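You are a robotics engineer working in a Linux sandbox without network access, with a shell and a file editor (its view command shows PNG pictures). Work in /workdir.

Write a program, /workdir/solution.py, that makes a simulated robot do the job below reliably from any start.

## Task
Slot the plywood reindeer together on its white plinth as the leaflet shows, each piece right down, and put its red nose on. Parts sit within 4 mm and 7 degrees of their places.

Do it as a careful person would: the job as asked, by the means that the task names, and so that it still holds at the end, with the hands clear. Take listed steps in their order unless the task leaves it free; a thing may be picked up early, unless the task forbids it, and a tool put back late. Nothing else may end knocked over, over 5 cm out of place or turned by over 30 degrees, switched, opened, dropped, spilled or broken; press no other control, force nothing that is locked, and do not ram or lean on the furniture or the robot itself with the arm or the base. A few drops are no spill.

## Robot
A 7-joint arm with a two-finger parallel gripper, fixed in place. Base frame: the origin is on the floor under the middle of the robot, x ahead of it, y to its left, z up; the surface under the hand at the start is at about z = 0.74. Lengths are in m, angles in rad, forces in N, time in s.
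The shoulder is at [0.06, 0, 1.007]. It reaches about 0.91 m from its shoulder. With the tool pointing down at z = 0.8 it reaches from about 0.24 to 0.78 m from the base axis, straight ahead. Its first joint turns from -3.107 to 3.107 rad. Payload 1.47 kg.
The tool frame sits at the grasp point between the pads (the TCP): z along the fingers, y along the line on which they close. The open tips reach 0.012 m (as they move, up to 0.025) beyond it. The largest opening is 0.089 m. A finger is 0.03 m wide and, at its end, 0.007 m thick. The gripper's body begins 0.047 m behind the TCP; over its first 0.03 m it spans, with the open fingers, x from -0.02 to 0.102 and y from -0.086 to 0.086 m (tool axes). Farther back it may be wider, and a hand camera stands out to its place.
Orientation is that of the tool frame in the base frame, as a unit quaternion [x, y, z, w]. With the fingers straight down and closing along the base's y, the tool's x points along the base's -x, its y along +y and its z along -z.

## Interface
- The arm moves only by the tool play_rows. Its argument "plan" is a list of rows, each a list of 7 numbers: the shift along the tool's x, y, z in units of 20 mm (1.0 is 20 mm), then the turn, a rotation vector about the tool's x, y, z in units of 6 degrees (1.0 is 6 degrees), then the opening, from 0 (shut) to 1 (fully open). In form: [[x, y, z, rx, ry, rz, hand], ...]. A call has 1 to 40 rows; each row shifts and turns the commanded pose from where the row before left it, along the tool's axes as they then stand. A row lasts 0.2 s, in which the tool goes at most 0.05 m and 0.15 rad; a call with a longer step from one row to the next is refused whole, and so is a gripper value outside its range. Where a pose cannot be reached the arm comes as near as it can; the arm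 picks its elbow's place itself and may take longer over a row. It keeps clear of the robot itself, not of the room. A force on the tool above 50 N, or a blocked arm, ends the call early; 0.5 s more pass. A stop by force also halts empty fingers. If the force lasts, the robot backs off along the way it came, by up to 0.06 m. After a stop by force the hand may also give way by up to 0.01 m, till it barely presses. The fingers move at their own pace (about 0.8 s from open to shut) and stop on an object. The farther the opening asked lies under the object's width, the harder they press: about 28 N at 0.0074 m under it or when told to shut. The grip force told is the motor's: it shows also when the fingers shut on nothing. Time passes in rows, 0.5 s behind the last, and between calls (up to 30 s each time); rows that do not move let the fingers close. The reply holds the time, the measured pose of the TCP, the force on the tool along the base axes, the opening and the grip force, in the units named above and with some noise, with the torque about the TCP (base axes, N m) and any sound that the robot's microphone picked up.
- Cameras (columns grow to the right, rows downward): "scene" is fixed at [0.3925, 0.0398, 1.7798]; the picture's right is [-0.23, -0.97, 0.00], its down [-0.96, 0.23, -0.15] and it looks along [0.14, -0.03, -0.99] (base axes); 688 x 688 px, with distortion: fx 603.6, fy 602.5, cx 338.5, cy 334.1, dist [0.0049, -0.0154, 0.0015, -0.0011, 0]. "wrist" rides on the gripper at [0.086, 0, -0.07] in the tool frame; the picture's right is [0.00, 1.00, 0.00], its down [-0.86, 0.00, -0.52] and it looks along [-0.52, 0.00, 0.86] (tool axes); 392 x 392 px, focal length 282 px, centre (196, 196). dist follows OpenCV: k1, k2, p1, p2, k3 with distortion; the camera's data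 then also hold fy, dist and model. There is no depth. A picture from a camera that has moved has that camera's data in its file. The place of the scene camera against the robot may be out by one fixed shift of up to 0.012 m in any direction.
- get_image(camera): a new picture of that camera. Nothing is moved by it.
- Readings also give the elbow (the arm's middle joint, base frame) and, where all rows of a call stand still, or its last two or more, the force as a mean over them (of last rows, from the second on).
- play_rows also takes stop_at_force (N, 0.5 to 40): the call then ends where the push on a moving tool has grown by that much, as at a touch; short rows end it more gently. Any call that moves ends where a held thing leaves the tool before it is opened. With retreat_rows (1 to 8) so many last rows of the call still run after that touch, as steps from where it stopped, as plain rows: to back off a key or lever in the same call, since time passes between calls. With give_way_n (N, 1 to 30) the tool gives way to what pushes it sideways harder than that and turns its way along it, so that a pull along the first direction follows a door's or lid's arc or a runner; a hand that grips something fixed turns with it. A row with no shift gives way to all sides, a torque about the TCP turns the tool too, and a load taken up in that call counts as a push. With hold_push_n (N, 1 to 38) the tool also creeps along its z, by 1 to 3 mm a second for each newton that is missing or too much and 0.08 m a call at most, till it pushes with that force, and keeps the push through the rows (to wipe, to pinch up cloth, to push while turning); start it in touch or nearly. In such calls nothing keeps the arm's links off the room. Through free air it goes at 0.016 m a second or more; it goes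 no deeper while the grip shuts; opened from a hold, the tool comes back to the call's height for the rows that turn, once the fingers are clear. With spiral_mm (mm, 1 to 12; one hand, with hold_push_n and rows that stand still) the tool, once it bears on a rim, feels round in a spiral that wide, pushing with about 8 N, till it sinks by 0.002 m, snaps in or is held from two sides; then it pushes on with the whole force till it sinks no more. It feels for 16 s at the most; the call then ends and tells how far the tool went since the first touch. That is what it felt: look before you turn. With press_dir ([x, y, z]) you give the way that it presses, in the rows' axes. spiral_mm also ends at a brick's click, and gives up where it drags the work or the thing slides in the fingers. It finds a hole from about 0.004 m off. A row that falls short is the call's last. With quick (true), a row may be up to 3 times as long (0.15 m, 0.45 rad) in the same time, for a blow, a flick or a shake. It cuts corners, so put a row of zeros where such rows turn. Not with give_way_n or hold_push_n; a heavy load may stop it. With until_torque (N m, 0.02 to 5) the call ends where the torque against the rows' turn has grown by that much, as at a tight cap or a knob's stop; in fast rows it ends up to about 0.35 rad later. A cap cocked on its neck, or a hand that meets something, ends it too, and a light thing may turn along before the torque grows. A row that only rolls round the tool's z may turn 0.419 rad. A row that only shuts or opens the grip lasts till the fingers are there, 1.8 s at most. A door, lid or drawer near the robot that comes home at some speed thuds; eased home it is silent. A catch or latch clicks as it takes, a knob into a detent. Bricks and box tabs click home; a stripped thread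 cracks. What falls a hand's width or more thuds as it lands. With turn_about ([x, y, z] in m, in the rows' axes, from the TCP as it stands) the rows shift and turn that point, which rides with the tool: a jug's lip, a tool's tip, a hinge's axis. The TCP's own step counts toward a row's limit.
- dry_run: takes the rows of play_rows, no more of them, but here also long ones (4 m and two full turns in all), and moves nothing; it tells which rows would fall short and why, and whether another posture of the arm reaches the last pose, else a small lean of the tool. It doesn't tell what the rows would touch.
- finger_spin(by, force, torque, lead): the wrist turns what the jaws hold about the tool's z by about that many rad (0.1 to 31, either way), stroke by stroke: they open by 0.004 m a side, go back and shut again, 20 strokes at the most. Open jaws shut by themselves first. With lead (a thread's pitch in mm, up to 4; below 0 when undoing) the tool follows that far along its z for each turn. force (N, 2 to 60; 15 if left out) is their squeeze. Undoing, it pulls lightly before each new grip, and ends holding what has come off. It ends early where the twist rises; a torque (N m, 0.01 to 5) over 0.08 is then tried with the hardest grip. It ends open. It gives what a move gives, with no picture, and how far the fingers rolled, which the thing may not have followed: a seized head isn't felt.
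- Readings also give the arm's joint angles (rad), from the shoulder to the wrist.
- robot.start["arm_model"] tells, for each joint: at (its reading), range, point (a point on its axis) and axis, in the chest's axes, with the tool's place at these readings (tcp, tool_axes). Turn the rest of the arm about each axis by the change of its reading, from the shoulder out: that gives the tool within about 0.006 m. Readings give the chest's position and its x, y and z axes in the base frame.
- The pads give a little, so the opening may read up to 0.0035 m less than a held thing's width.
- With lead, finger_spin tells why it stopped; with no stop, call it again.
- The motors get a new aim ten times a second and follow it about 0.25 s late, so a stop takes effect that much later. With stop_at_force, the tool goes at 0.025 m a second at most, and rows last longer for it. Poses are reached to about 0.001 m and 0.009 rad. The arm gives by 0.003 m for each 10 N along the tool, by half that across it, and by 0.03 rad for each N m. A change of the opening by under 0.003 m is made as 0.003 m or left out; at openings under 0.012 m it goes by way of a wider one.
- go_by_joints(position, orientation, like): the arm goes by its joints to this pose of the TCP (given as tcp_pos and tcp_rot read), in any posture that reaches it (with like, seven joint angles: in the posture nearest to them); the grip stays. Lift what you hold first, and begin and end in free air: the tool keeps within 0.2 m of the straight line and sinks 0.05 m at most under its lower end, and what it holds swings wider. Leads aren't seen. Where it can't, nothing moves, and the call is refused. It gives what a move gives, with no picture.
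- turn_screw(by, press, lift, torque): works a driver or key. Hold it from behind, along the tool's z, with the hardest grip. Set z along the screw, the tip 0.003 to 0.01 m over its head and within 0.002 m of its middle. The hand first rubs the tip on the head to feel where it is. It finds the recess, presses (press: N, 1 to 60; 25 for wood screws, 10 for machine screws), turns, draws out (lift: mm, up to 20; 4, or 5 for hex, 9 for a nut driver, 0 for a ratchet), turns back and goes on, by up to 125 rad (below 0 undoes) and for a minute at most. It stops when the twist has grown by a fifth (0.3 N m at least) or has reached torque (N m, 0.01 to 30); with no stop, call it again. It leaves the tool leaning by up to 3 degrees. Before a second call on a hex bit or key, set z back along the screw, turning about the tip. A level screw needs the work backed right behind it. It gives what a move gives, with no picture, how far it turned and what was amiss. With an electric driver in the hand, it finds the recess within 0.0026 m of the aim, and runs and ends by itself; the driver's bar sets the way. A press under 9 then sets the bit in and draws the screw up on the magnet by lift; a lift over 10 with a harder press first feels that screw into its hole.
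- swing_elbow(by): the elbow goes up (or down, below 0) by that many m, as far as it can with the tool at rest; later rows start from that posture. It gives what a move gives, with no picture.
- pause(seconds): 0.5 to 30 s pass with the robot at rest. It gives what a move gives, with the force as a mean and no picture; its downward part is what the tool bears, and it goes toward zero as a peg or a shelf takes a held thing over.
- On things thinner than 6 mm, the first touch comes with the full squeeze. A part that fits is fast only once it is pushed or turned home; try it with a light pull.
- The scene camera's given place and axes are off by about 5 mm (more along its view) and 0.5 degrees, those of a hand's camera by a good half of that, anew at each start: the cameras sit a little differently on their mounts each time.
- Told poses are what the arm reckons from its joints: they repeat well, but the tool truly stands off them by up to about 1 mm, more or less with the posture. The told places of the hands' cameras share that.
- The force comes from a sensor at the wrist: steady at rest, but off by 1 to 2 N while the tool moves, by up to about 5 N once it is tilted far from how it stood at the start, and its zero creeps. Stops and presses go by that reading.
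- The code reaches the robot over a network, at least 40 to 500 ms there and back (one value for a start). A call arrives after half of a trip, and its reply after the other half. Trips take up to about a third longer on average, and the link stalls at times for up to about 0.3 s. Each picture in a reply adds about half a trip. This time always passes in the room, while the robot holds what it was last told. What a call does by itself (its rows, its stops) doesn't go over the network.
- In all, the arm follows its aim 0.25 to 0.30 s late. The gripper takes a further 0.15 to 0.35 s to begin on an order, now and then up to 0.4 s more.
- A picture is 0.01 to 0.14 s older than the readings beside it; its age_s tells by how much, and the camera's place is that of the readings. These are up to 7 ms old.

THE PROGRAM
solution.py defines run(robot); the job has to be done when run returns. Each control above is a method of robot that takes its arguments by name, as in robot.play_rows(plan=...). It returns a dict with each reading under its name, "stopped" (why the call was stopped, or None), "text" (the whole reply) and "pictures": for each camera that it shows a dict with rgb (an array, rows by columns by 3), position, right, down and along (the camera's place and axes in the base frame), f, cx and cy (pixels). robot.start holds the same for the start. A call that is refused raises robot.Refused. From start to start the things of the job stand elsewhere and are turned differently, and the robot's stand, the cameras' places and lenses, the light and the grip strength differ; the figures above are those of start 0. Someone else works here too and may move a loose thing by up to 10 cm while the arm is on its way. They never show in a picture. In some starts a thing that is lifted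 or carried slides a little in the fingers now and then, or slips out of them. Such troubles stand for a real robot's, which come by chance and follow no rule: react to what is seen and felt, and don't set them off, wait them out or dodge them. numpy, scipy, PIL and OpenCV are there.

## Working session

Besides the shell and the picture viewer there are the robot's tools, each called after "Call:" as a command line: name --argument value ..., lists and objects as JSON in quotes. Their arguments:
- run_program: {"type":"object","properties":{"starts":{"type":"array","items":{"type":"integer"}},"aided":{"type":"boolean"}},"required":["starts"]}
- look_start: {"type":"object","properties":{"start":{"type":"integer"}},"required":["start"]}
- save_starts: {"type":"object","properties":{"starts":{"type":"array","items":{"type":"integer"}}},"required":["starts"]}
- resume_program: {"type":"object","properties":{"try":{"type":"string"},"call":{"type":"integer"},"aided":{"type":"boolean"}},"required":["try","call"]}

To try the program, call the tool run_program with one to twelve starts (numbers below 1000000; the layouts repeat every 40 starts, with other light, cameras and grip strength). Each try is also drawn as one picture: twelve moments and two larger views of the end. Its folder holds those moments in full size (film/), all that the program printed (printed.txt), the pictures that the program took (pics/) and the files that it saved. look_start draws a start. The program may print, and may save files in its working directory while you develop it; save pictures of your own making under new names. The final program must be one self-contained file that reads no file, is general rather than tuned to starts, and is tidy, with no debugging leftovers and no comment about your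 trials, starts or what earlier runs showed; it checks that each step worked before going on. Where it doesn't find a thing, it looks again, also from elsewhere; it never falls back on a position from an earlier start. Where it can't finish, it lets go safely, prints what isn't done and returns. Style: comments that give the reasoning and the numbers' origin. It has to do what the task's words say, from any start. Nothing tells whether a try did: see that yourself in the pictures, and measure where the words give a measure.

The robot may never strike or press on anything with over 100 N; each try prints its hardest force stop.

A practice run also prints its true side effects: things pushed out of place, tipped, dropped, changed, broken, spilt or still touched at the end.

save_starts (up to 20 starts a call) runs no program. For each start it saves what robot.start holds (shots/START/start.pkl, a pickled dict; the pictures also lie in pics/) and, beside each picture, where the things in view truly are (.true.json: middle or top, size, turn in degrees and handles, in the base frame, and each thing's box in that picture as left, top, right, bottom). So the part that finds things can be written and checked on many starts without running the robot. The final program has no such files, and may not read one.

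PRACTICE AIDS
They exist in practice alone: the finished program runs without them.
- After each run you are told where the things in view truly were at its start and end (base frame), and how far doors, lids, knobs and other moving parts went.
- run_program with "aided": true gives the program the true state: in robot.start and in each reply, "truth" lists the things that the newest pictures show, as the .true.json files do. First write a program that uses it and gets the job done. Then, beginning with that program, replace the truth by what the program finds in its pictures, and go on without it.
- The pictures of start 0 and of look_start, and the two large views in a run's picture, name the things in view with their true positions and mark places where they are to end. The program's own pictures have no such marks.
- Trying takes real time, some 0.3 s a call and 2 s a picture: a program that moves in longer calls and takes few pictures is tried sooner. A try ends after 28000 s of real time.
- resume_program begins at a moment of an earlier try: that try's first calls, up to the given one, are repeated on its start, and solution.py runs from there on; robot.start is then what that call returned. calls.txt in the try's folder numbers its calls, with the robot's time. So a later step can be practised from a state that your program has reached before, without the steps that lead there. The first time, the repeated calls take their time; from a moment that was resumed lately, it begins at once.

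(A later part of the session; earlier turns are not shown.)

```bash
cd /workdir && cat src/f_job.py
```

```text
# --------------------------------------------------------------------------------------------------
# The job
# --------------------------------------------------------------------------------------------------

TABLE = 740.0  # roughly, as the task gives it; the board's height is measured
HIGH = TABLE + 360  # up here the hand is well over the reindeer and the leaflet (both 270 mm)
HOME = hand_pose((560, 0, HIGH), 180)
SURE = 0.55  # the share of edges that agree is 0.7 to 0.95 for a right pose, under 0.45 for a wrong one
GONE = 0.35  # with a smaller share, a thing is not where it was
TOUCH = 4.0  # N: twice the force reading's error while the tool moves
AIM = 10.0  # how far over the mouth of its slot a piece is aimed
# The slots' chamfers take in a piece that is 2 mm off, so a miss is tried again in such steps.
RETRIES = [(0, 0), (0, 0), (2, 0), (-2, 0), (0, 2), (0, -2)]
STEPS = 80  # the job takes 16 steps if all goes well, and a slip adds two to five
PATIENCE = 6  # so many setbacks without a piece being lifted, and there is nothing left to try


class Job:
    def __init__(self, robot):
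        self.arm = Arm(robot)
        self.board, self.plinth, self.pieces = make_kit()
        self.eyes = Eyes(self.board, [self.plinth, *self.pieces])
        self.seated = []
        self.surveys = 0
        self.unsure = True  # whether things may have moved since the last survey
        self.nose_stand = None  # where the nose stood at first, upright on a peg
        self.first_hold = None  # the picture of a piece just gripped, and its pose in the hand then
        self.setbacks = 0  # since a piece was last lifted
        self.failed = []  # holds at which taking a piece has just failed
        self.lifts = []  # the holds of all lifts since a piece was last seated

    def space(self, without=None, at_need=False):
        return Space(self.board, self.plinth, self.eyes.others(without), self.arm.shoulder, at_need)

    @property
    def held(self):
        return next((piece for piece in self.pieces if piece.held), None)

    def route(self, goal):
        """A way round everything to goal, with the fingers as they are and whatever they hold."""
        piece = self.held
        load = apply(piece.pose, piece.skin) if piece else None
        return self.space(piece).route(self.arm.pose, goal, self.arm.width, load)

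    def go(self, goal):
        path = self.route(goal)
        if path is None or not self.arm.can_follow(path):
            raise NoWay("there is no clear way")
        self.arm.follow(path)
        # Ways are planned with the elbow up, but the arm picks its place by itself.
        sag = self.space(self.held).posture(goal)[0][2] - self.arm.elbow[2]
        if sag > 60:
            self.arm.raise_elbow(sag)

    def rise(self):
        """Takes the hand up over everything; straight up and gently if it is hemmed in."""
        arm = self.arm
        if self.board.pose is not None and arm.pose[2, 3] < HIGH - 20:
            top = self.space(self.held).within_reach(raised(arm.pose, HIGH - arm.pose[2, 3]))
            path = self.route(top)
            if path:
                arm.follow(path)
            elif arm.straight(top, 5, touch=2 * TOUCH):
                raise Setback("the hand is caught")

    def go_home(self):
        self.rise()
        self.arm.unfold(HOME)

    # Looking --------------------------------------------------------------------------------------

    def survey(self):
        """Pictures of the whole work place from 460 mm up. The camera zigzags, since from places
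        in one line a plate can look edge on in all pictures. Every other survey is taken from
        other places, to see what the last had hidden."""
        self.go_home()
        self.arm.grip(OPEN)
        self.surveys += 1
        pictures = []
        for index, y in enumerate(np.linspace(-400, 400, 6)):
            near = (index + self.surveys) % 2
            self.arm.unfold(view_pose((470 if near else 590, y, TABLE), 460, 180, 0))
            pictures.append(self.arm.picture())
        self.arm.unfold(HOME)
        return pictures

    def look_at(self, thing, count, pitches=(5, 25, 40, 55)):
        """Pictures from count places that show much of the thing and lie well apart."""
        arm, space, (points, areas) = self.arm, self.space(), thing.patches
        points, areas = apply(thing.pose, points), areas @ thing.pose[:3, :3].T
        distance = 125 + 1.1 * thing.shapes[0].radius
        views = np.array([view_pose(thing.place, distance + farther, yaw, pitch)
                          for farther, yaw, pitch in lattice((0, 70), np.arange(0, 360, 30), pitches)])
        strains = space.strain(views)
        usable = [i for i in np.flatnonzero(strains < np.inf)
                  if all(space.clear(views[i], opening, 20) for opening in (OPEN, 0))]
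        views, eyes = views[usable], apply(views[usable], self.eyes.mount[:3, 3])
        shown = np.array([np.maximum(dot(areas, unit(eye - points)), 0)
                          @ ~self.eyes.hidden(view, points + 1.5 * unit(areas), self.eyes.others(thing))
                          / norm(eye - thing.place) for view, eye in zip(views, eyes)])
        worth = np.sqrt(shown / shown.max(initial=1e-9)) - 0.003 * strains[usable]
        pictures = []
        while len(pictures) < count and (worth > 0).any():
            turns = abs(swing_and_spin(views)[1] - swing_and_spin(arm.pose)[1])
            best = np.where(worth > 0, worth * (1 - 0.002 * turns), -1).argmax()
            try:
                self.go(views[best])
            except NoWay:
                worth[best] = 0
                continue
            if arm.opening < OPEN:
                arm.grip(OPEN)  # so that the fingers are out of the picture's middle
            pictures.append(arm.picture())
            worth = worth * ramp(angle_between(eyes - thing.place, eyes[best] - thing.place), 10, 60)
        return pictures

    def find_plinth(self, pictures):
        """Finds the plinth anywhere on the board; what is built on it goes along."""
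        eyes, plinth, before = self.eyes, self.plinth, self.plinth.pose
        eyes.find_slab(plinth, pictures, self.board.pose[2, 3] + PLINTH_HEIGHT)
        if eyes.fit([plinth], pictures, [5, 5, 10, 0.03, 0.03, 2], (8, 4, 2)) < SURE:
            plinth.pose = before
            raise Setback("the plinth was not found")
        for piece in self.seated:
            piece.pose = plinth.pose @ inv(before) @ piece.pose
        self.board.pose[2, 3] = plinth.pose[2, 3] - PLINTH_HEIGHT

    def search(self, piece, pictures, around=None):
        """Searches the pictures for the piece: at its seat, and all over the table or near a point."""
        space, before = self.space(piece), piece.pose
        places = lattice(np.arange(200, 950, 7), np.arange(-750, 750, 7), space.table + np.arange(5, 250, 7))
        x, y, _ = apply(inv(self.board.pose), places).T
        keep = (abs(x) < TABLE_END) & ((y < 165) | (abs(x) > 310))  # not in the leaflet
        # Only the reindeer stands higher than the tallest piece.
        keep &= (places[:, 2] < space.table + 130) | (norm((places - self.plinth.place)[:, :2], axis=1) < 150)
        if around is not None:
            keep &= norm(places - around, axis=1) < 130
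        lots = self.eyes.guesses(piece, pictures, places[keep])
        if piece.parent is self.plinth or piece.parent in self.seated:
            lots.append(((piece.parent.pose @ piece.seat)[None], np.array([2, 2, 6, 4, 4, 2])))
        found = self.eyes.search(piece, pictures, lots, space.bears) > SURE
        piece.pose = piece.pose if found else before
        return found

    def find_pieces(self, pictures):
        """Checks all pieces, and searches for those that are not where they were: the largest
        first, since a small one would also fit on a large one of its colour."""
        for piece in sorted(self.pieces, key=lambda piece: -len(piece.skin)):
            before = piece.pose
            there = before is not None and self.eyes.fit([piece], pictures, [1.5, 1.5, 1.5, 1, 1, 1], (3, 2)) > GONE
            piece.pose = before
            if not there:
                self.search(piece, pictures)
                self.seated = [other for other in self.seated if other is not piece]

    def get_bearings(self):
        """Calibrates the camera, and finds the board, the plinth and the pieces."""
        eyes, board = self.eyes, self.board
        pictures = self.survey()
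        if eyes.calibrate(pictures) < SURE:
            raise Setback("the fingers were not found in the pictures")
        eyes.find_slab(board, pictures, TABLE + BOARD_THICKNESS)
        eyes.balance_white(pictures)
        self.find_plinth(pictures)
        eyes.fit([board], pictures, [5, 5, 0.01, 0.01, 0.01, 2], (8, 4, 2))
        # What is fixed to the board shares its pose, and so follows when its height is corrected.
        eyes.things.append(make_leaflet(board))
        self.find_pieces(pictures)
        eyes.things.append(make_racks(board, self.plinth, self.pieces))
        nose = self.pieces[-1]
        self.nose_stand = None if nose.pose is None else nose.place

    def look_round(self):
        if self.plinth.pose is None:
            return self.get_bearings()
        pictures = self.survey()
        if self.measure_reindeer(pictures) < GONE:
            self.find_plinth(pictures)
        self.find_pieces(pictures)

    def measure_reindeer(self, pictures):
        """Fits what is built so far, as one; then the body alone, which has play on the legs."""
        agreement = self.eyes.fit([self.plinth, *self.seated], pictures, [1, 1, 0.7, 0.1, 0.1, 0.3], (4, 2))
        for body in (piece for piece in self.seated if piece.kind == "body"):
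            agreement = min(agreement, self.eyes.fit([body], pictures, [0.7, 0.5, 0.3, 0.5, 0.2, 0.5], (3, 2)))
        self.board.pose[2, 3] = self.plinth.pose[2, 3] - PLINTH_HEIGHT
        return agreement

    def refine(self, piece, pictures):
        turn = 3 if piece.flat else 0.01
        return self.eyes.fit([piece], pictures, [3, 3, 3, turn, turn, turn], (8, 4, 2), pose(piece.place)) > SURE

    def measure(self, piece, pictures):
        """Whether the piece is in the pictures, about where it was thought to be."""
        if norm((piece.place - self.plinth.place)[:2]) < 150:
            self.measure_reindeer(pictures)
        if not self.refine(piece, pictures):
            return False
        # A piece that fell may have jostled its neighbours.
        for other in self.missing:
            if other is not piece and other.pose is not None and norm(other.place - piece.place) < 100:
                before = other.pose
                if not self.refine(other, pictures):
                    other.pose = before
        # A plate that lies flat tells the height of the floor just there, for the fingertips' sake.
        error = self.space(piece).heights(piece.place[None])[0] - PLY / 2
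        if abs(error) < 4 and abs(piece.pose[2, 1]) > 0.998:
            self.board.pose[2, 3] += error
        return True

    def locate(self, piece):
        """Measures the piece from close by. If it is not there, searches round about."""
        for _ in range(0 if piece.pose is None else 3):
            pictures, expected = self.look_at(piece, 2), piece.place
            if self.measure(piece, pictures):
                return
            if not self.search(piece, pictures, expected):
                break
        piece.pose = None
        raise Setback(f"the {piece.name} was not found")

    def is_seated(self, piece):
        """Right down (1.5 mm), and within well under the 4 mm and 7 degrees that the task allows."""
        error = inv(piece.parent.pose @ piece.seat @ piece.twins) @ piece.pose
        shift = apply(error, piece.middle) - piece.middle
        turn = norm(twist_of(error)[:, 3:], axis=1) * piece.flat
        return ((norm(shift, axis=1) < 3) & (shift[:, 2] < 1.5) & (turn < 5)).any()

    def track(self, piece):
        """Looks how the held piece sits in the fingers now, and gives the picture."""
        picture = self.arm.picture()
        first_picture, piece.pose = self.first_hold
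        piece.pose = self.eyes.find_slide(piece, first_picture, picture) @ piece.pose
        self.fit_in_hand(piece, picture)
        return picture

    def fit_in_hand(self, piece, picture):
        """Only a plate that is held by its edges shows well enough to be moved far by the fit."""
        play = 1.5 if piece.flat and self.arm.width > PLY + 3 else 0.15
        turn = np.array([0.4, 1.5 * play, 0.4]) * (1 if piece.flat else 0.01)
        self.eyes.fit([piece], [picture], [play, 0.5, play, *turn], about=pose((0, 0, 15)))

    # Handling -------------------------------------------------------------------------------------

    def choose(self, piece, planner):
        """The best transfer for which there is a clear way that the arm can follow, if any."""
        space = self.space()
        for transfer in islice(planner.transfers(), 25):
            grip, start = transfer.grip, piece.pose @ transfer.grip.pose
            lifted, end = pose(planner.lift) @ start, transfer.target @ grip.pose
            there = space.route(self.arm.pose, space.gate(start, grip.width + GAP), grip.width + GAP)
            onward = there and planner.space.route(lifted, raised(end, self.hover(piece, transfer)),
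                                                   grip.width, apply(inv(grip.pose), piece.skin))
            if onward and self.arm.can_follow([*there, start, start, *onward, raised(end, transfer.short)]):
                return transfer
        return None

    @staticmethod
    def hover(piece, transfer):
        return piece.travel + HOVER if transfer.seats else HOVER

    def take(self, piece, grip, lift):
        """Grips the piece and lifts it. Gives whether it sits in the fingers as planned."""
        arm = self.arm
        self.failed.append(grip.hold)
        arm.grip(grip.width + GAP)
        gate = inv(piece.pose) @ self.space().gate(piece.pose @ grip.pose, arm.opening)
        self.go(piece.pose @ gate)
        # The arm's own error changes with its posture, so the last look is taken from here.
        turn = 0.5 if piece.flat else 0.01
        if self.eyes.fit([piece], [arm.picture()], [0.7, 0.7, 0.4, turn, turn, turn], (4, 2), pose(piece.place)) < GONE:
            raise Setback(f"the {piece.name} is no longer where it was")
        goal = piece.pose @ grip.pose
        arm.straight(piece.pose @ gate)
        if arm.straight(goal, 5, touch=1.5 * TOUCH):
            # Close to the goal, it is the table under the fingertips: they come just off it.
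            if norm(arm.pose[:3, 3] - goal[:3, 3]) > 3:
                raise Setback("the fingers met something on their way in")
            arm.straight(raised(arm.pose, 1))
        arm.grip(0)
        play = 2 if grip.width == PLY else 6
        if not PLY - 2 < arm.width < grip.width + play:
            raise Setback(f"the fingers closed to {arm.width:.0f} mm, not {grip.width:.0f}")
        # The pads draw the piece into their middle, and turn a plate's faces in line with them.
        piece.pose, piece.held = pose((inv(arm.pose) @ goal)[:3, 3] * [1, 0, 1]) @ inv(grip.pose), True
        if piece.flat and arm.width < PLY + 1:
            pads, normal = pose((0, 0, fingertip(PLY) - 5)), piece.pose[:3, 1]
            turn = turn_between(normal, np.array([0, np.copysign(1, normal[1]), 0]))
            piece.pose = pads @ twisted([0, 0, 0, *turn]) @ inv(pads) @ piece.pose
            piece.pose[1, 3] = 0
        picture = arm.picture()
        self.fit_in_hand(piece, picture)
        self.first_hold = picture, piece.pose
        arm.straight(pose(lift) @ arm.pose, 6)
        self.setbacks, self.failed = 0, []
        self.lifts.append(grip.hold)
        return arm.width > grip.width - play

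    def push(self, piece, planner):
        """Gently pushes a piece that cannot be gripped where it lies."""
        arm, self.failed, self.lifts = self.arm, [], []
        arm.grip(0)
        for start, end in islice(planner.pushes(), 10):
            with suppress(NoWay):
                self.go(self.space().gate(start, 0))
                if arm.straight(start, 5, touch=1.5 * TOUCH):
                    raise Setback("the fingers met something on their way in")
                arm.straight(end, 3, touch=2 * TOUCH)
                piece.pose = pose((arm.pose - start)[:3, 3] * [1, 1, 0]) @ piece.pose
                return self.withdraw()
        raise Setback(f"there is no room to take the {piece.name}")

    def deliver(self, piece, transfer):
        self.track(piece)
        self.go(raised(transfer.target @ inv(piece.pose), self.hover(piece, transfer)))
        (self.insert if transfer.seats else self.set_down)(piece, transfer)

    def lower(self, goal, lowest):
        """Goes down over goal till the piece touches, but no lower than lowest."""
        return self.arm.straight(raised(goal, lowest[2, 3] - goal[2, 3]), 3, touch=TOUCH)

    def insert(self, piece, transfer):
        """Lowers the piece into its slot, gently; after a miss it looks and tries again."""
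        def is_in():
            """From 6 mm in, the slot guides the piece and it slides home by its own weight."""
            return arm.pose[2, 3] - goal[2, 3] < piece.travel - 6

        arm, twin = self.arm, inv(piece.parent.pose @ piece.seat) @ transfer.target
        arm.straight(raised(arm.pose, AIM - HOVER), 5, touch=TOUCH)
        for offset in RETRIES:
            if self.measure_reindeer([self.track(piece)]) < GONE:
                raise Setback("the reindeer is not as it was")
            seat = piece.parent.pose @ pose((*offset, 0)) @ piece.seat @ twin
            goal = seat @ inv(piece.pose)
            arm.straight(raised(goal, piece.travel + 5), 5, touch=TOUCH)
            # A piece can only have slid down, so it touches before the hand is as low as planned.
            self.lower(goal, raised(seat @ transfer.grip.pose, transfer.short))
            # The mortises have no chamfer. Feeling round would twist a piece held off its middle.
            if not is_in() and piece.kind == "legs":
                arm.feel_for_hole()
            if is_in():
                return self.release(piece, seat)
            arm.straight(raised(arm.pose, AIM), 5)
        raise Setback(f"the {piece.name} does not go into its slot")

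    def set_down(self, piece, transfer):
        self.track(piece)
        goal = transfer.target @ inv(piece.pose)
        self.arm.straight(raised(goal, LIFT), 5, touch=TOUCH)
        touched = self.lower(goal, raised(transfer.target @ transfer.grip.pose, transfer.short - 0.5))
        self.release(piece, raised(self.arm.pose @ piece.pose, 0 if touched else -transfer.short))

    def release(self, piece, place):
        piece.pose, piece.held = place, False
        self.withdraw()

    def withdraw(self):
        """Lets go of whatever is between the fingers, and draws the hand back along them."""
        arm = self.arm
        if arm.opening < arm.width - 2:
            arm.grip(arm.width + GAP)
        arm.straight(self.space().gate(arm.pose, arm.opening), 10)

    def put_aside(self, piece):
        """Sets a held piece down on the bare table, to be taken anew."""
        self.go_home()
        self.track(piece)
        grip = Grip(inv(piece.pose), self.arm.width)
        for transfer in islice(Planner(piece, self.space(piece)).ways_to_set_down([grip], HOME @ piece.pose), 8):
            with suppress(NoWay):
                return self.deliver(piece, transfer)
        raise Setback(f"there is no room to set the {piece.name} down")

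    def back_off(self, setback):
        """Notes whether the piece is lost, and takes an empty hand out of the way."""
        piece, self.unsure = self.held, True
        self.setbacks += 1
        if piece and (isinstance(setback, Slipped) or self.arm.width < PLY / 2):
            piece.pose, piece.held = None, False
        if not self.held and self.plinth.pose is not None and self.arm.pose[2, 3] < HIGH - 20:
            with suppress(Setback):
                self.withdraw()

    # Step by step ---------------------------------------------------------------------------------

    @property
    def missing(self):
        return [piece for piece in self.pieces if piece not in self.seated]

    def advance(self, piece):
        """Ticks the piece off if it is seen to be in its seat; else moves it there, or nearer."""
        self.locate(piece)
        if self.is_seated(piece):
            self.seated.append(piece)
            self.lifts = []
            return
        if not piece.flat and (self.nose_stand is None or norm(piece.place - self.nose_stand) > 6):
            self.eyes.find_axis(piece, self.look_at(piece, 2) + self.look_at(piece, 4, pitches=(55, 68)))
        # A hold that has been used three times leads nowhere.
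        failed = self.failed + [hold for hold in self.lifts if self.lifts.count(hold) >= 3]
        for at_need in (False, True):
            planner = Planner(piece, self.space(piece, at_need), failed)
            transfer = self.choose(piece, planner)
            if transfer:
                break
        if transfer is None:
            self.push(piece, planner)
        elif self.take(piece, transfer.grip, planner.lift):
            self.deliver(piece, transfer)

    def inspect(self):
        """Looks at the whole reindeer once more, since a later piece may have moved an earlier one."""
        pictures = self.look_at(next(piece for piece in self.pieces if piece.kind == "body"), 3)
        self.measure_reindeer(pictures)
        for piece in self.pieces:
            turn = 1 if piece.flat else 0.01
            agreement = self.eyes.fit([piece], pictures, [1, 1, 1, turn, turn, turn], (4, 2), pose(piece.place))
            if agreement < GONE or not self.is_seated(piece):
                self.seated.remove(piece)
        return not self.missing

    def step(self):
        """Does the next thing that is due. Gives whether the reindeer is finished."""
        if self.held:
            self.put_aside(self.held)
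        elif self.unsure:
            self.look_round()
            self.unsure = False
        elif self.missing:
            self.advance(self.missing[0])
        else:
            return self.inspect()
        return False

    def finish(self):
        """Leaves the hand empty and clear of everything."""
        with suppress(Setback):
            if self.held:
                self.put_aside(self.held)
        with suppress(Setback):
            self.go_home()


def run(robot):
    job = Job(robot)
    for _ in range(STEPS):
        try:
            if job.step():
                break
        except Setback as setback:
            print(f"Setback: {setback}")
            job.back_off(setback)
            if job.setbacks == PATIENCE:
                break
    job.finish()
    if job.missing:
        print("Not done. Not in place:", ", ".join(piece.name for piece in job.missing))
    else:
        print("The reindeer is finished.")
```

```bash
cd /workdir && cat harness.py dev.py lg.sh br.sh ed.py v.py fake.py t29.py t33.py
```

```text
# ================================ development harness (not part of the final program) ================
import pickle, time, traceback, functools
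_DROP = globals().get('_DROP', {})
np.set_printoptions(precision=1, suppress=True, linewidth=200)
_S = {'job': None, 'robot': None, 'pics': [], 'depth': 0, 'truth': None, 'log': None, 'calls': 0}
def _say(*a):
    print(f"{_S['job'].arm.reply['t'] if _S['job'] else 0:6.1f} c{_S['calls']:<3d}" + ' ' * _S['depth'], *a, file=_S['log'], flush=True)
def _things(t): return t['things'] if isinstance(t, dict) else t
class _Proxy:
    def __init__(s, r): s._r = r
    def __getattr__(s, k):
        v = getattr(s._r, k)
        if not callable(v) or isinstance(v, type): return v
        def f(**kw):
            out = v(**kw); _S['calls'] += 1
            if k == 'get_image': _S['raw'] = out
            if k in ('play_rows', 'go_by_joints', 'swing_elbow'): _S.setdefault('joints', []).append([_S['calls'], out['t'], *out['joint angles'], *out['tcp_pos'], *out['elbow']])
            if any('out of reach' in x for x in out): _say('!short', [out[x] for x in out if 'out of reach' in x][0][:150])
            if out.get('truth') is not None and k == 'get_image': _S['truth'] = _things(out['truth'])
            if out.get('stopped'): _say('!stopped', out['stopped'][:90], np.array(out['ft_force']))
            if 'sound' in out['text'].lower() or 'heard' in out['text'].lower(): _say('!sound', [l for l in out['text'].split('\n') if 'sound' in l.lower() or 'heard' in l.lower()])
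            if k == 'dry_run' and 'every row' not in out['text']: _say('!dry', out['text'][:300].replace('\n', ' '))
            return out
        return f
def _state():
    j = _S['job']
    return dict(things={t.name: (None if t.pose is None else t.pose.copy(), t.held) for t in [j.board, *j.eyes.things]}, mount=j.eyes.mount.copy(), white=j.eyes.white.copy(), seated=[p.name for p in j.seated],
                racks=next((t.solids for t in j.eyes.things if t.name == 'racks'), None) and [(b.loops[0], b.half * 2, b.frame) for b in next(t.solids for t in j.eyes.things if t.name == 'racks')])
_picture = Arm.picture
def _pic(self):
    p = _picture(self); raw = dict(_S['raw']['pictures']['wrist']); raw['png'] = cv2.imencode('.png', raw.pop('rgb'))[1].tobytes()
    p.index = len(_S['pics'])
    _S['pics'].append(dict(raw=raw, tool=self.pose, width=self.width, truth=_S['truth'], state=_state(), call=_S['calls']))
    return p
Arm.picture = _pic
def _d(T):
    sw, sp = swing_and_spin(T); return f"{T[:3,3]} spin{sp:.0f} lean{norm(sw):.0f}"
def _where(t):
    if t.pose is None: return f'{t.name}: ?'
    T = t.pose_at(_S['job'].arm.pose); c = apply(T, (t.skin.min(0) + t.skin.max(0)) / 2)
    s = f"{t.name}{'*' * t.held}: {c} yaw{heading(T[:3,0]):.1f} tilt{angle_between(T[:3,2], UP):.1f}"
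    tr = [x for x in _S['truth'] or [] if t.name.split()[-1] in x['name'].split()[-1]]
    if tr:
        x = min(tr, key=lambda x: norm(np.array(x['centre']) * 1000 - c)); s += f" err{c - np.array(x['centre']) * 1000} T:yaw{x.get('yaw')} tilt{x.get('tilt')}"
    return s
def _fmt(a):
    if isinstance(a, Planner): return 'planner'
    if isinstance(a, Thing): return a.name
    if isinstance(a, Picture): return f'#{a.index}'
    if isinstance(a, Transfer): return f"<{'SEAT' if a.seats else 'REST'} {_fmt(a.grip)} to {_d(a.target @ a.grip.pose)}>"
    if isinstance(a, Grip): return f"grip(w{a.width:.0f} c{a.cost:.0f} tip{apply(a.pose, [0, 0, fingertip(a.width)])} z{(10 * a.pose[:3,2]).round()})"
    if isinstance(a, np.ndarray): return _d(a) if a.shape == (4, 4) else str(a) if a.size < 8 else f'arr{a.shape}'
    if isinstance(a, (list, tuple)): return '[' + ' '.join(map(_fmt, a)) + ']' if len(a) < 20 else f'list{len(a)}'
    if isinstance(a, float): return f'{a:.2f}'
    return str(a)
def _trace(cls, name, enter=True, after=None, args=None):
    if not hasattr(cls, name): return
    f = getattr(cls, name)
    @functools.wraps(f)
    def g(self, *a, **k):
        head = name + '(' + ', '.join(map(_fmt, a[:args])) + ''.join(f', {x}={_fmt(y)}' for x, y in k.items() if x != 'about') + ')'
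        if enter: _say(head)
        _S['depth'] += 1; t0 = time.process_time()
        try: out = f(self, *a, **k)
        except Exception as e:
            _S['depth'] -= 1; _say(name if enter else head, 'RAISED', repr(e)); raise
        _S['depth'] -= 1; dt = time.process_time() - t0
        if out is not None or not enter or after: _say(name if enter else head, '->', _fmt(out), f'({dt:.1f}s)' if dt > 1 else '', after(self, *a) if after else '')
        return out
    setattr(cls, name, g)
for n in ('look_round', 'take', 'insert', 'set_down', 'release', 'put_aside', 'inspect', 'push', 'finish'): _trace(Job, n)
for n in ('is_seated', 'look_at', 'survey'): _trace(Job, n, False)
_trace(Job, 'choose', False, args=1)
_trace(Arm, 'feel_for_hole', False, after=lambda s: s.reply['text'][-200:].replace('\n', ' ') * 0 + str(s.pose[:3, 3]))
_trace(Arm, 'raise_elbow', False)
_trace(Eyes, 'find_axis', False, after=lambda s, p, *a: _where(p))
_trace(Job, 'locate', after=lambda s, p, *a: _where(p))
_trace(Job, 'track', False, after=lambda s, p, *a: f"slid{(p.place - apply(s.first_hold[1], p.middle))} {twist_of(inv(s.first_hold[1]) @ p.pose)[3:]} {_where(p)}")
_trace(Eyes, 'search', False, after=lambda s, p, *a: _where(p), args=2)
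_trace(Arm, 'grip', False, after=lambda s, *a: f'{s.width:.1f}')
_fit = Eyes.fit
def _fit2(self, group, pictures, sigma, *a, **k):
    import sys
    before = [t.pose for t in group]; out = _fit(self, group, pictures, sigma, *a, **k)
    if sys._getframe(1).f_code.co_name != 'search':
        t = group[0]; m = twist_of(inv(before[0]) @ t.pose); m[:3] = apply(t.pose, t.middle) - apply(before[0], t.middle)
        _say(f"fit {t.name}{'+' * (len(group) - 1)} {_fmt(pictures)} {out:.2f} moved{m}")
    return out
Eyes.fit = _fit2
_follow = Arm.follow
def _follow2(self, path, touch=None, *a, **k):
    out = _follow(self, path, touch, *a, **k)
    if touch: _say('guarded', out, 'off', self.pose[:3, 3] - path[-1][:3, 3], np.array(self.reply['ft_force']))
    return out
Arm.follow = _follow2
_rng = np.random.default_rng(); _dropped = set()
_go = Job.go
def _go2(self, goal):
    p = self.held
    if p and p.name not in _dropped:
        _dropped.add(p.name)
        if _rng.random() < _DROP.get(p.kind, _DROP.get('all', 0)):
            arm = self.arm; path = self.route(goal) or [arm.pose]; f = float(np.clip(_rng.uniform(-0.1, 1.1), 0, 1))
            k = int(f * len(path)); path = [arm.pose, *path, path[-1], path[-1], path[-1]][:k + 4]
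            rows = arm.rows(path)
            for r in rows[k:]: r[6] = (arm.width + 3.5) / OPEN
            for i in range(0, len(rows), 40): arm.reply = arm.robot.play_rows(plan=rows[i:i + 40])
            arm.reply = arm.robot.pause(seconds=0.7); arm.grip(0); _say('FORCED DROP', p.name, round(f, 2), _d(arm.pose))
            raise Slipped(f'forced drop of {p.name} at {f:.2f}')
    return _go(self, goal)
Job.go = _go2
_init = Job.__init__
def _init2(self, robot):
    st = globals().get('_RESUME')
    if st:
        robot.start.setdefault('arm_model', {'point': [[0, 0, 0]] * 2}); robot.start.setdefault('chest position', [0, 0, 0])
    _init(self, robot); _S['job'] = self
    if st:
        j = self; j.arm.shoulder = np.array(st['shoulder']); j.arm.opening = j.arm.width; _S['calls'] = st['call']
        j.eyes.things += [make_leaflet(j.board), Thing('racks', 'board', [], [Prism(o, t, np.array(f)) for o, t, f in st['racks']])]
        for t in [j.board, *j.eyes.things]:
            T, t.held = st['things'][t.name]; t.pose = None if T is None else np.array(T)
        for t in j.eyes.things[-2:]: t.pose = j.board.pose
        j.eyes.mount = np.array(st['mount']); j.eyes.white = np.array(st['white']); j.seated = [p for p in j.pieces if p.name in st['seated']]
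        j.nose_stand = apply(j.plinth.pose, [225, 105, -9]) if 0 else np.array(j.plinth.pose[:3, 3]) + [105, -225, -9.3]
Job.__init__ = _init2
_step = Job.step
def _step2(self):
    if any(p.name == _DROP.get('stop') for p in self.seated): return True
    return _step(self)
Job.step = _step2
_run = run
def run(robot):
    _S['log'] = open('log.txt', 'w'); _S['robot'] = robot; t0 = time.process_time()
    try: _run(_Proxy(robot))
    except Exception:
        _say(traceback.format_exc()); print(traceback.format_exc()[-600:])
    finally:
        _say('END cpu', round(time.process_time() - t0)); 
        pickle.dump(dict(pics=_S['pics'], final=_state(), joints=np.array(_S.get('joints', [])), shoulder=_S['job'].arm.shoulder), open('rec.pkl', 'wb'))
import pickle,glob,re,sys,time,os
def source(parts):
    s=''.join(open(f'/workdir/src/{p}.py').read() for p in parts)
    return s
PARTS=['a_geom','b_kit','c_vision','d_arm','e_plan','f_job']
open('/workdir/all_.py','w').write(source(PARTS))
exec(compile(source(PARTS),'/workdir/all_.py','exec'))
np.set_printoptions(precision=2,suppress=True,linewidth=170)
def pic(f):
    d=pickle.load(open(f,'rb')); p=Picture(d['pictures']['wrist'],np.array(d['tcp_pos'])*1000,d['width']*1000); p.d=d; p.name=os.path.basename(f); return p
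def overlay(E,p,things,sc=3,reach=2):
    im=cv2.resize((255*(p.rgb/255)**0.8).astype(np.uint8),None,fx=sc,fy=sc,interpolation=cv2.INTER_CUBIC)
    for t in things:
        if t.pose is None or not t.shapes: continue
        pts,px,n,rim=E.visible_edges(t,p)
        if not len(pts): continue
        off,tr=E.find_edges(p,t.colour,px,n,rim,reach)
        for q,o,w,r in zip(px,off,tr,rim):
            c=((0,255,0) if r else (0,255,255)) if (abs(o)<1 and w>(0.2 if r else 0.1)) else ((255,0,255) if r else (0,0,255))
            cv2.circle(im,tuple(np.round(((q+0.5)*sc-0.5)*16).astype(int)),12 if sc>1.5 else 4,c,-1,cv2.LINE_AA,4)
    im=np.ascontiguousarray(im[::-1,::-1]); cv2.putText(im,getattr(p,'name',''),(4,14),0,0.5,(255,255,0)); return im
def sheet(ims,cols,f='m.png'):
    h=max(i.shape[0] for i in ims); w=max(i.shape[1] for i in ims)
    W=np.zeros((h*((len(ims)+cols-1)//cols),w*cols,3),np.uint8)
    for k,i in enumerate(ims): W[k//cols*h:k//cols*h+i.shape[0],k%cols*w:k%cols*w+i.shape[1]]=i
    cv2.imwrite(f,W[...,::-1])
def rect(E,p,T,ur,vr,sc=6,y=0,gamma=0.7,step=10):
    U,V=np.meshgrid(np.arange(ur[0],ur[1],1/sc),np.arange(vr[1],vr[0],-1/sc))
    X=apply(T,np.stack([U,0*U+y,V],-1).reshape(-1,3)); q=E.project(p,X).reshape(*U.shape,2)
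    im=np.clip(read(p.rgb,q,cv2.INTER_CUBIC),0,255)
    from vis0 import grid
    return grid(im,ur,vr,sc,step,gamma)

class Rec:
    """Replay of a harness recording: r=Rec('020_start4'); p=r.pic(i); j=r.world(i)"""
    def __init__(s,name):
        d=pickle.load(open(f'/workdir/runs/{name}/rec.pkl','rb')); s.pics=d['pics']; s.final=d['final']; s.shoulder=d['shoulder']; s.name=name
    def pic(s,i):
        e=s.pics[i]; raw=dict(e['raw']); raw['rgb']=cv2.imdecode(np.frombuffer(raw['png'],np.uint8),1)
        p=Picture(raw,e['tool'][:3,3],e['width']); p.name=f'#{i}'; p.index=i; p.truth=e['truth']; return p
    def world(s,i):
        st=s.pics[i]['state'] if i<len(s.pics) else s.final; e=s.pics[min(i,len(s.pics)-1)]
        class A(Arm):
            def __init__(a): a.shoulder=s.shoulder; a.opening=e['width']
            pose=e['tool']; width=e['width']
            def can_follow(a,path): return True
        j=Job.__new__(Job); real=globals()['Arm']; globals()['Arm']=lambda r:A()
        try: j.__init__(None)
        finally: globals()['Arm']=real
        if 'leaflet' in st['things']: j.eyes.things.append(make_leaflet(j.board))
        if st['racks']: j.eyes.things.append(Thing('racks','board',[],[Prism(o,t,f) for o,t,f in st['racks']]))
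        for t in [j.board,*j.eyes.things]: t.pose,t.held=st['things'][t.name]
        for t in j.eyes.things:
            if t.name in ('racks','leaflet'): t.pose=j.board.pose
        j.eyes.mount=st['mount']; j.eyes.white=st['white']; j.by={t.name:t for t in [j.board,*j.eyes.things]}
        j.seated=[j.by[n] for n in st['seated']]
        return j
    def view(s,i,after=None,names=None,sc=1.5):
        j=s.world(i+1 if after is None else after); p=s.pic(i)
        return overlay(j.eyes,p,[t for t in j.eyes.things if names is None or t.name in names],sc)
#!/bin/bash
# lg.sh run from to : compact log
awk -v a=${2:-0} -v b=${3:-99999} '$1+0>=a && $1+0<=b' runs/$1/log.txt | grep -v -E "is_seated.*False|grip\(.*None  (1[78]|9\.2|8\.8|88)|locate\(|look_at|take\(|insert\(|release\(|guarded False" | sed -e 's/stopped in row/row/; s/; the commanded.*\[/ [/; s/  */ /g' | cut -c1-${4:-190}
#!/bin/bash
# br.sh run from to: brief log
./lg.sh $1 ${2:-0} ${3:-99999} ${4:-170} | grep -v -E "c[0-9]+ fit |take -> True|survey|grip\(|force on the tool changed|set_down\(|look_round|slid\[ ?-?0\.[0-9]? +-?0\.[0-9]? +-?0\.[0-9]? ?\]|is_seated" | sed -e 's/ -> None//; s/T:yaw[-0-9.]*/T/'
def sub(f,a,b):
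    f=f if '/' in f or f.endswith('.py') else f'src/{f}.py'
    s=open(f).read(); assert s.count(a)==1,(f,s.count(a),a); open(f,'w').write(s.replace(a,b))
def between_marks(f,a,b,new):
    f=f if '/' in f or f.endswith('.py') else f'src/{f}.py'
    s=open(f).read(); assert s.count(a)==1,(f,s.count(a),a); i=s.index(a); j=s.index(b,i) if b else len(s); open(f,'w').write(s[:i]+new+s[j:])
from dev import *
r=Rec(sys.argv[1]); cols=int(sys.argv[2]); sc=float(sys.argv[3]); ims=[]
for a in sys.argv[4:]:
    i,_,k=a.partition(':'); ims.append(r.view(int(i),int(k) if k.isdigit() else None,[] if k=='-' else None,sc))
sheet(ims,cols)
from dev import *
def world(px,py,upto):
    board,plinth,pieces=make_kit()
    X=lambda x,y,z=0,h=749:pose((px+x,py+y,h),z=z)
    board.pose=X(55,0,-90); plinth.pose=X(0,0,-90,775)
    for p,T in zip(pieces,(X(-15,265),X(-15,325),X(115,274.5,-90),X(-15,-255),X(-15,-320),X(-15,-190),X(105,-225,0,757))): p.pose=T
    racks=make_racks(board,plinth,pieces); lf=make_leaflet(board); racks.pose=lf.pose=board.pose
    for p in pieces[:upto]: p.pose=p.parent.pose@p.seat
    return board,plinth,pieces,[board,plinth,*pieces,racks,lf]
SH=np.array([60.,0,1007])
def desc(T):
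    sw,sp=swing_and_spin(T); z=T[:3,2]
    return f"tcp{T[:3,3].round()} spin{sp:.0f} lean{norm(sw):.0f}{'v' if T[2,0]<-.05 else '^'} to{heading(z):.0f}"
def tell(piece,tr,pl):
    g=tr.grip; a=piece.pose@g.pose; b=tr.target@g.pose; sp=pl.space
    po=lambda T:tuple(int(x) for x in sp.posture(T)[2:])
    return f"{'SEAT' if tr.seats else 'rest'} w{g.width} c{g.cost:.0f} tip{apply(g.pose,[0,0,fingertip(g.width)]).round()} | {desc(a)} {po(a)} -> {desc(b)} {po(b)} short {pl.shortfall(g,tr.target,tr.seats)} tilt{angle_between(tr.target[:3,2],UP):.0f}"
if __name__=='__main__':
  for px,py in ((582,-90),(582,10),(582,110),(632,60)):
    for k in range(7):
        board,plinth,pieces,things=world(px,py,k); p=pieces[k]; t0=time.time()
        pl=Planner(p,Space(board,plinth,[t for t in things[1:] if t is not p],SH)); tr=next(pl.transfers(),None); t1=time.time()
        g=tr.grip
        path=pl.space.route(raised(p.pose@g.pose,LIFT),raised(tr.target@g.pose,p.travel+HOVER),g.width,apply(inv(g.pose),p.skin))
        print(p.name,tell(p,tr,pl),round(t1-t0,1),path and (len(path),int(max(T[2,3] for T in path))),round(time.time()-t1,1))
from dev import *
r=Rec(sys.argv[1]); ids=list(map(int,sys.argv[2].split(','))); j=r.world(max(6,ids[-1]+1)); E=j.eyes
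print(E.white)
p=j.by['antlers']; ims=[]
for n in ('saddle','ears','nose','racks'):
    if len(sys.argv)>3 and n in j.by: j.by[n].pose=None
for i in ids:
    pc=r.pic(i); ev=E.evidence(p,pc)
    a=pc.rgb.astype(np.uint8)[::-1,::-1]; b=np.dstack([(np.clip((ev+0.6)/1.6,0,1)*255).astype(np.uint8)]*3)[::-1,::-1]
    ims+=[a,b]
sheet(ims,4)
from dev import *
axes=all_round(1500); axes=np.vstack([UP,axes[angle_between(axes,UP)>45]]); tl=angle_between(axes,UP)
out=[]
for f in sorted(glob.glob('runs/0[23]*/log.txt')):
    run=f.split('/')[1]; L=[l for l in open(f) if 'find_axis' in l and 'T:' in l]
    if not L: continue
    r=Rec(run)
    for l in L:
        ids=list(map(int,re.findall(r'#(\d+)',l))); true=int(re.search(r'T:\S+ tilt(\d+)',l).group(1))
        if len(ids)<5: continue
        j=r.world(ids[-1]); nose=j.by['nose']; E=j.eyes; c=nose.place; F=[];H=[]
        for i in ids:
            p=r.pic(i); nose.pose=pose(c-NOSE.centre)
            if E.fit([nose],[p],[1.5,1.5,1.5,.01,.01,.01],(4,2,2))>0.3: F.append(E.flat_score(nose,p,axes)); H.append(E.hole_score(nose,p,axes)+0*tl)
        out.append((run,ids[0],true,np.array(F),np.array(H)))
pickle.dump((axes,out),open('axis2.pkl','wb'))
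for run,i,true,F,H in out:
    s=(F+60*H).sum(0); b=s[1:].argmax()+1
    if true<70 or tl[b]<70 or abs(tl[b]-true)>15: print(run,i,'true',true,'best tilted %.0f margin over upright %.1f (flat %.1f hole %.1f)'%(tl[b],s[b]-s[0],F.sum(0)[b]-F.sum(0)[0],60*(H.sum(0)[b]-H.sum(0)[0])))
print(len(out))
```

```bash
cd /workdir && cp -r src src_bak4 && python3 t29.py 036_start27 104,105,106,107,108,109 && cp m.png m1.png && ./br.sh 036_start27 | tail -40
```

```text
[-0.01 -0.02]
 371.3 c162 track(hind legs) -> #39 slid[-0. -0.1 16. ] [0.1 0. 0.1] hind legs*: [631.2 55.7 821.2] yaw-0.2 tilt0.4 err[ -0.8 -0.3 -16.8] T tilt1
 376.4 c164 guarded True off [ 0.8 0.5 11.1] [-0.4 -0.2 -0.2]
 393.6 c173 locate hind legs: [632.7 55.5 814.5] yaw-0.2 tilt0.2 err[-0.3 0.5 0.5] T tilt0
 409.7 c180 locate body: [746.6 261.5 812.5] yaw-90.1 tilt0.1 err[-0.4 -0.5 0.5] T tilt0
 434.6 c194 FORCED DROP body 0.0 [735.6 213.9 951.2] spin74 lean30
 474.1 c219 search(body, [#47 #48 #49 #50 #51 #52]) -> 0.95 (2.4s) body: [747.3 259.8 813.8] yaw-90.1 tilt0.3 err[ 0.3 -0.2 1.8] T tilt0
 491.0 c225 locate body: [746.8 259.3 812.6] yaw-90.0 tilt0.1 err[-0.2 -0.7 0.6] T tilt0
 542.8 c251 locate body: [631.8 -12.9 884.9] yaw-90.0 tilt0.2 err[-0.2 0.1 0.9] T tilt0
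 554.5 c257 locate saddle: [ 617.1 -244.9 772.2] yaw-0.6 tilt0.7 err[0.1 0.1 0.2] T tilt0
 572.8 c269 !sound ['heard: thud']
 580.2 c271 FORCED DROP saddle 0.32 [ 627.2 -208.3 1016.5] spin18 lean9
 617.8 c296 search(saddle, [#66 #67 #68 #69 #70 #71]) -> 0.95 (1.5s) saddle: [ 726.1 -273.9 773.4] yaw151.3 tilt179.7 err[0.1 1.1 1.4] T tilt180
 634.2 c302 locate saddle: [ 725.9 -274.3 772.3] yaw151.4 tilt179.6 err[-0.1 0.7 0.3] T tilt180
 654.6 c315 !stopped row 15: the held thing left the tool [ 0.1 -0.1 0.7]
 698.4 c340 search(saddle, [#77 #78 #79 #80 #81 #82]) -> 1.00 (1.6s) saddle: [ 425.4 -219. 745.5] yaw-171.3 tilt90.9 err[0.4 1. 1.5] T tilt90
 711.3 c346 locate saddle: [ 425.2 -219.8 744.5] yaw-171.5 tilt89.5 err[0.2 0.2 0.5] T tilt90
 765.7 c373 locate saddle: [632.5 18.2 865.7] yaw0.1 tilt0.1 err[0.5 0.2 0.7] T tilt0
 778.9 c379 locate ears: [ 617.2 -309.9 764.5] yaw-0.1 tilt0.5 err[0.2 0.1 0.5] T tilt0
 826.7 c405 locate ears: [633. -49.9 940.4] yaw-0.2 tilt0.3 err[-0. 0.1 0.4] T tilt0
 838.7 c411 locate antlers: [ 617.4 -180.3 794.8] yaw-180.0 tilt0.1 err[ 0.4 -0.3 0.8] T tilt0
 857.7 c422 track(antlers) -> #103 slid[0.2 0.5 1.2] [-0.1 -1.9 -0.2] antlers*: [ 616.9 -180.2 818.3] yaw179.9 tilt1.9 err[-3.1 -0.2 20.3] T tilt18
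 857.7 c423 !stopped row 16: the held thing left the tool [-0.2 0. 0.4]
 857.7 c423 !sound ['heard: thud']
 864.9 c425 FORCED DROP antlers 0.95 [ 603.4 -83. 1044.7] spin8 lean2
 900.0 c449 search(antlers, [#104 #105 #106 #107 #108 #109]) -> 0.18 (2.6s) antlers: [741.7 313.2 758.6] yaw-10.5 tilt90.0 err[242.7 512.2 9.6] T tilt96
 900.0 c449 locate RAISED Setback('the antlers was not found')
 936.3 c472 search(antlers, [#110 #111 #112 #113 #114 #115]) -> 0.77 (2.3s) antlers: [747.8 314.2 781.9] yaw-169.2 tilt93.6 err[248.8 513.2 32.9] T tilt96
 950.3 c478 search(antlers, [#116 #117]) -> 0.00 antlers: [749.1 311. 779.4] yaw172.1 tilt87.4 err[250.1 510. 30.4] T tilt96
 950.3 c478 locate RAISED Setback('the antlers was not found')
 990.1 c503 search(antlers, [#118 #119 #120 #121 #122 #123]) -> 0.70 (2.1s) antlers: [749.7 306.9 772. ] yaw36.3 tilt71.8 err[250.7 505.9 23. ] T tilt96
1003.6 c509 search(antlers, [#124 #125]) -> 0.00 antlers: [749.3 305.5 772.1] yaw38.9 tilt72.5 err[250.3 504.5 23.1] T tilt96
1003.6 c509 locate RAISED Setback('the antlers was not found')
1044.6 c534 search(antlers, [#126 #127 #128 #129 #130 #131]) -> 0.78 (2.5s) antlers: [748.1 312.5 781.6] yaw166.9 tilt85.6 err[249.1 511.5 32.6] T tilt96
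1059.6 c540 search(antlers, [#132 #133]) -> 0.00 antlers: [749.4 310.8 779.1] yaw169.6 tilt86.5 err[250.4 509.8 30.1] T tilt96
1059.6 c540 locate RAISED Setback('the antlers was not found')
1099.2 c565 search(antlers, [#134 #135 #136 #137 #138 #139]) -> 0.68 (2.4s) antlers: [751.9 307. 768.1] yaw-135.3 tilt66.4 err[252.9 506. 19.1] T tilt96
1113.0 c571 search(antlers, [#140 #141]) -> 0.00 antlers: [752.9 305.7 766.7] yaw-136.5 tilt68.6 err[253.9 504.7 17.7] T tilt96
1113.0 c571 locate RAISED Setback('the antlers was not found')
1117.0 c572 finish()
1123.8 c575 END cpu 68
```

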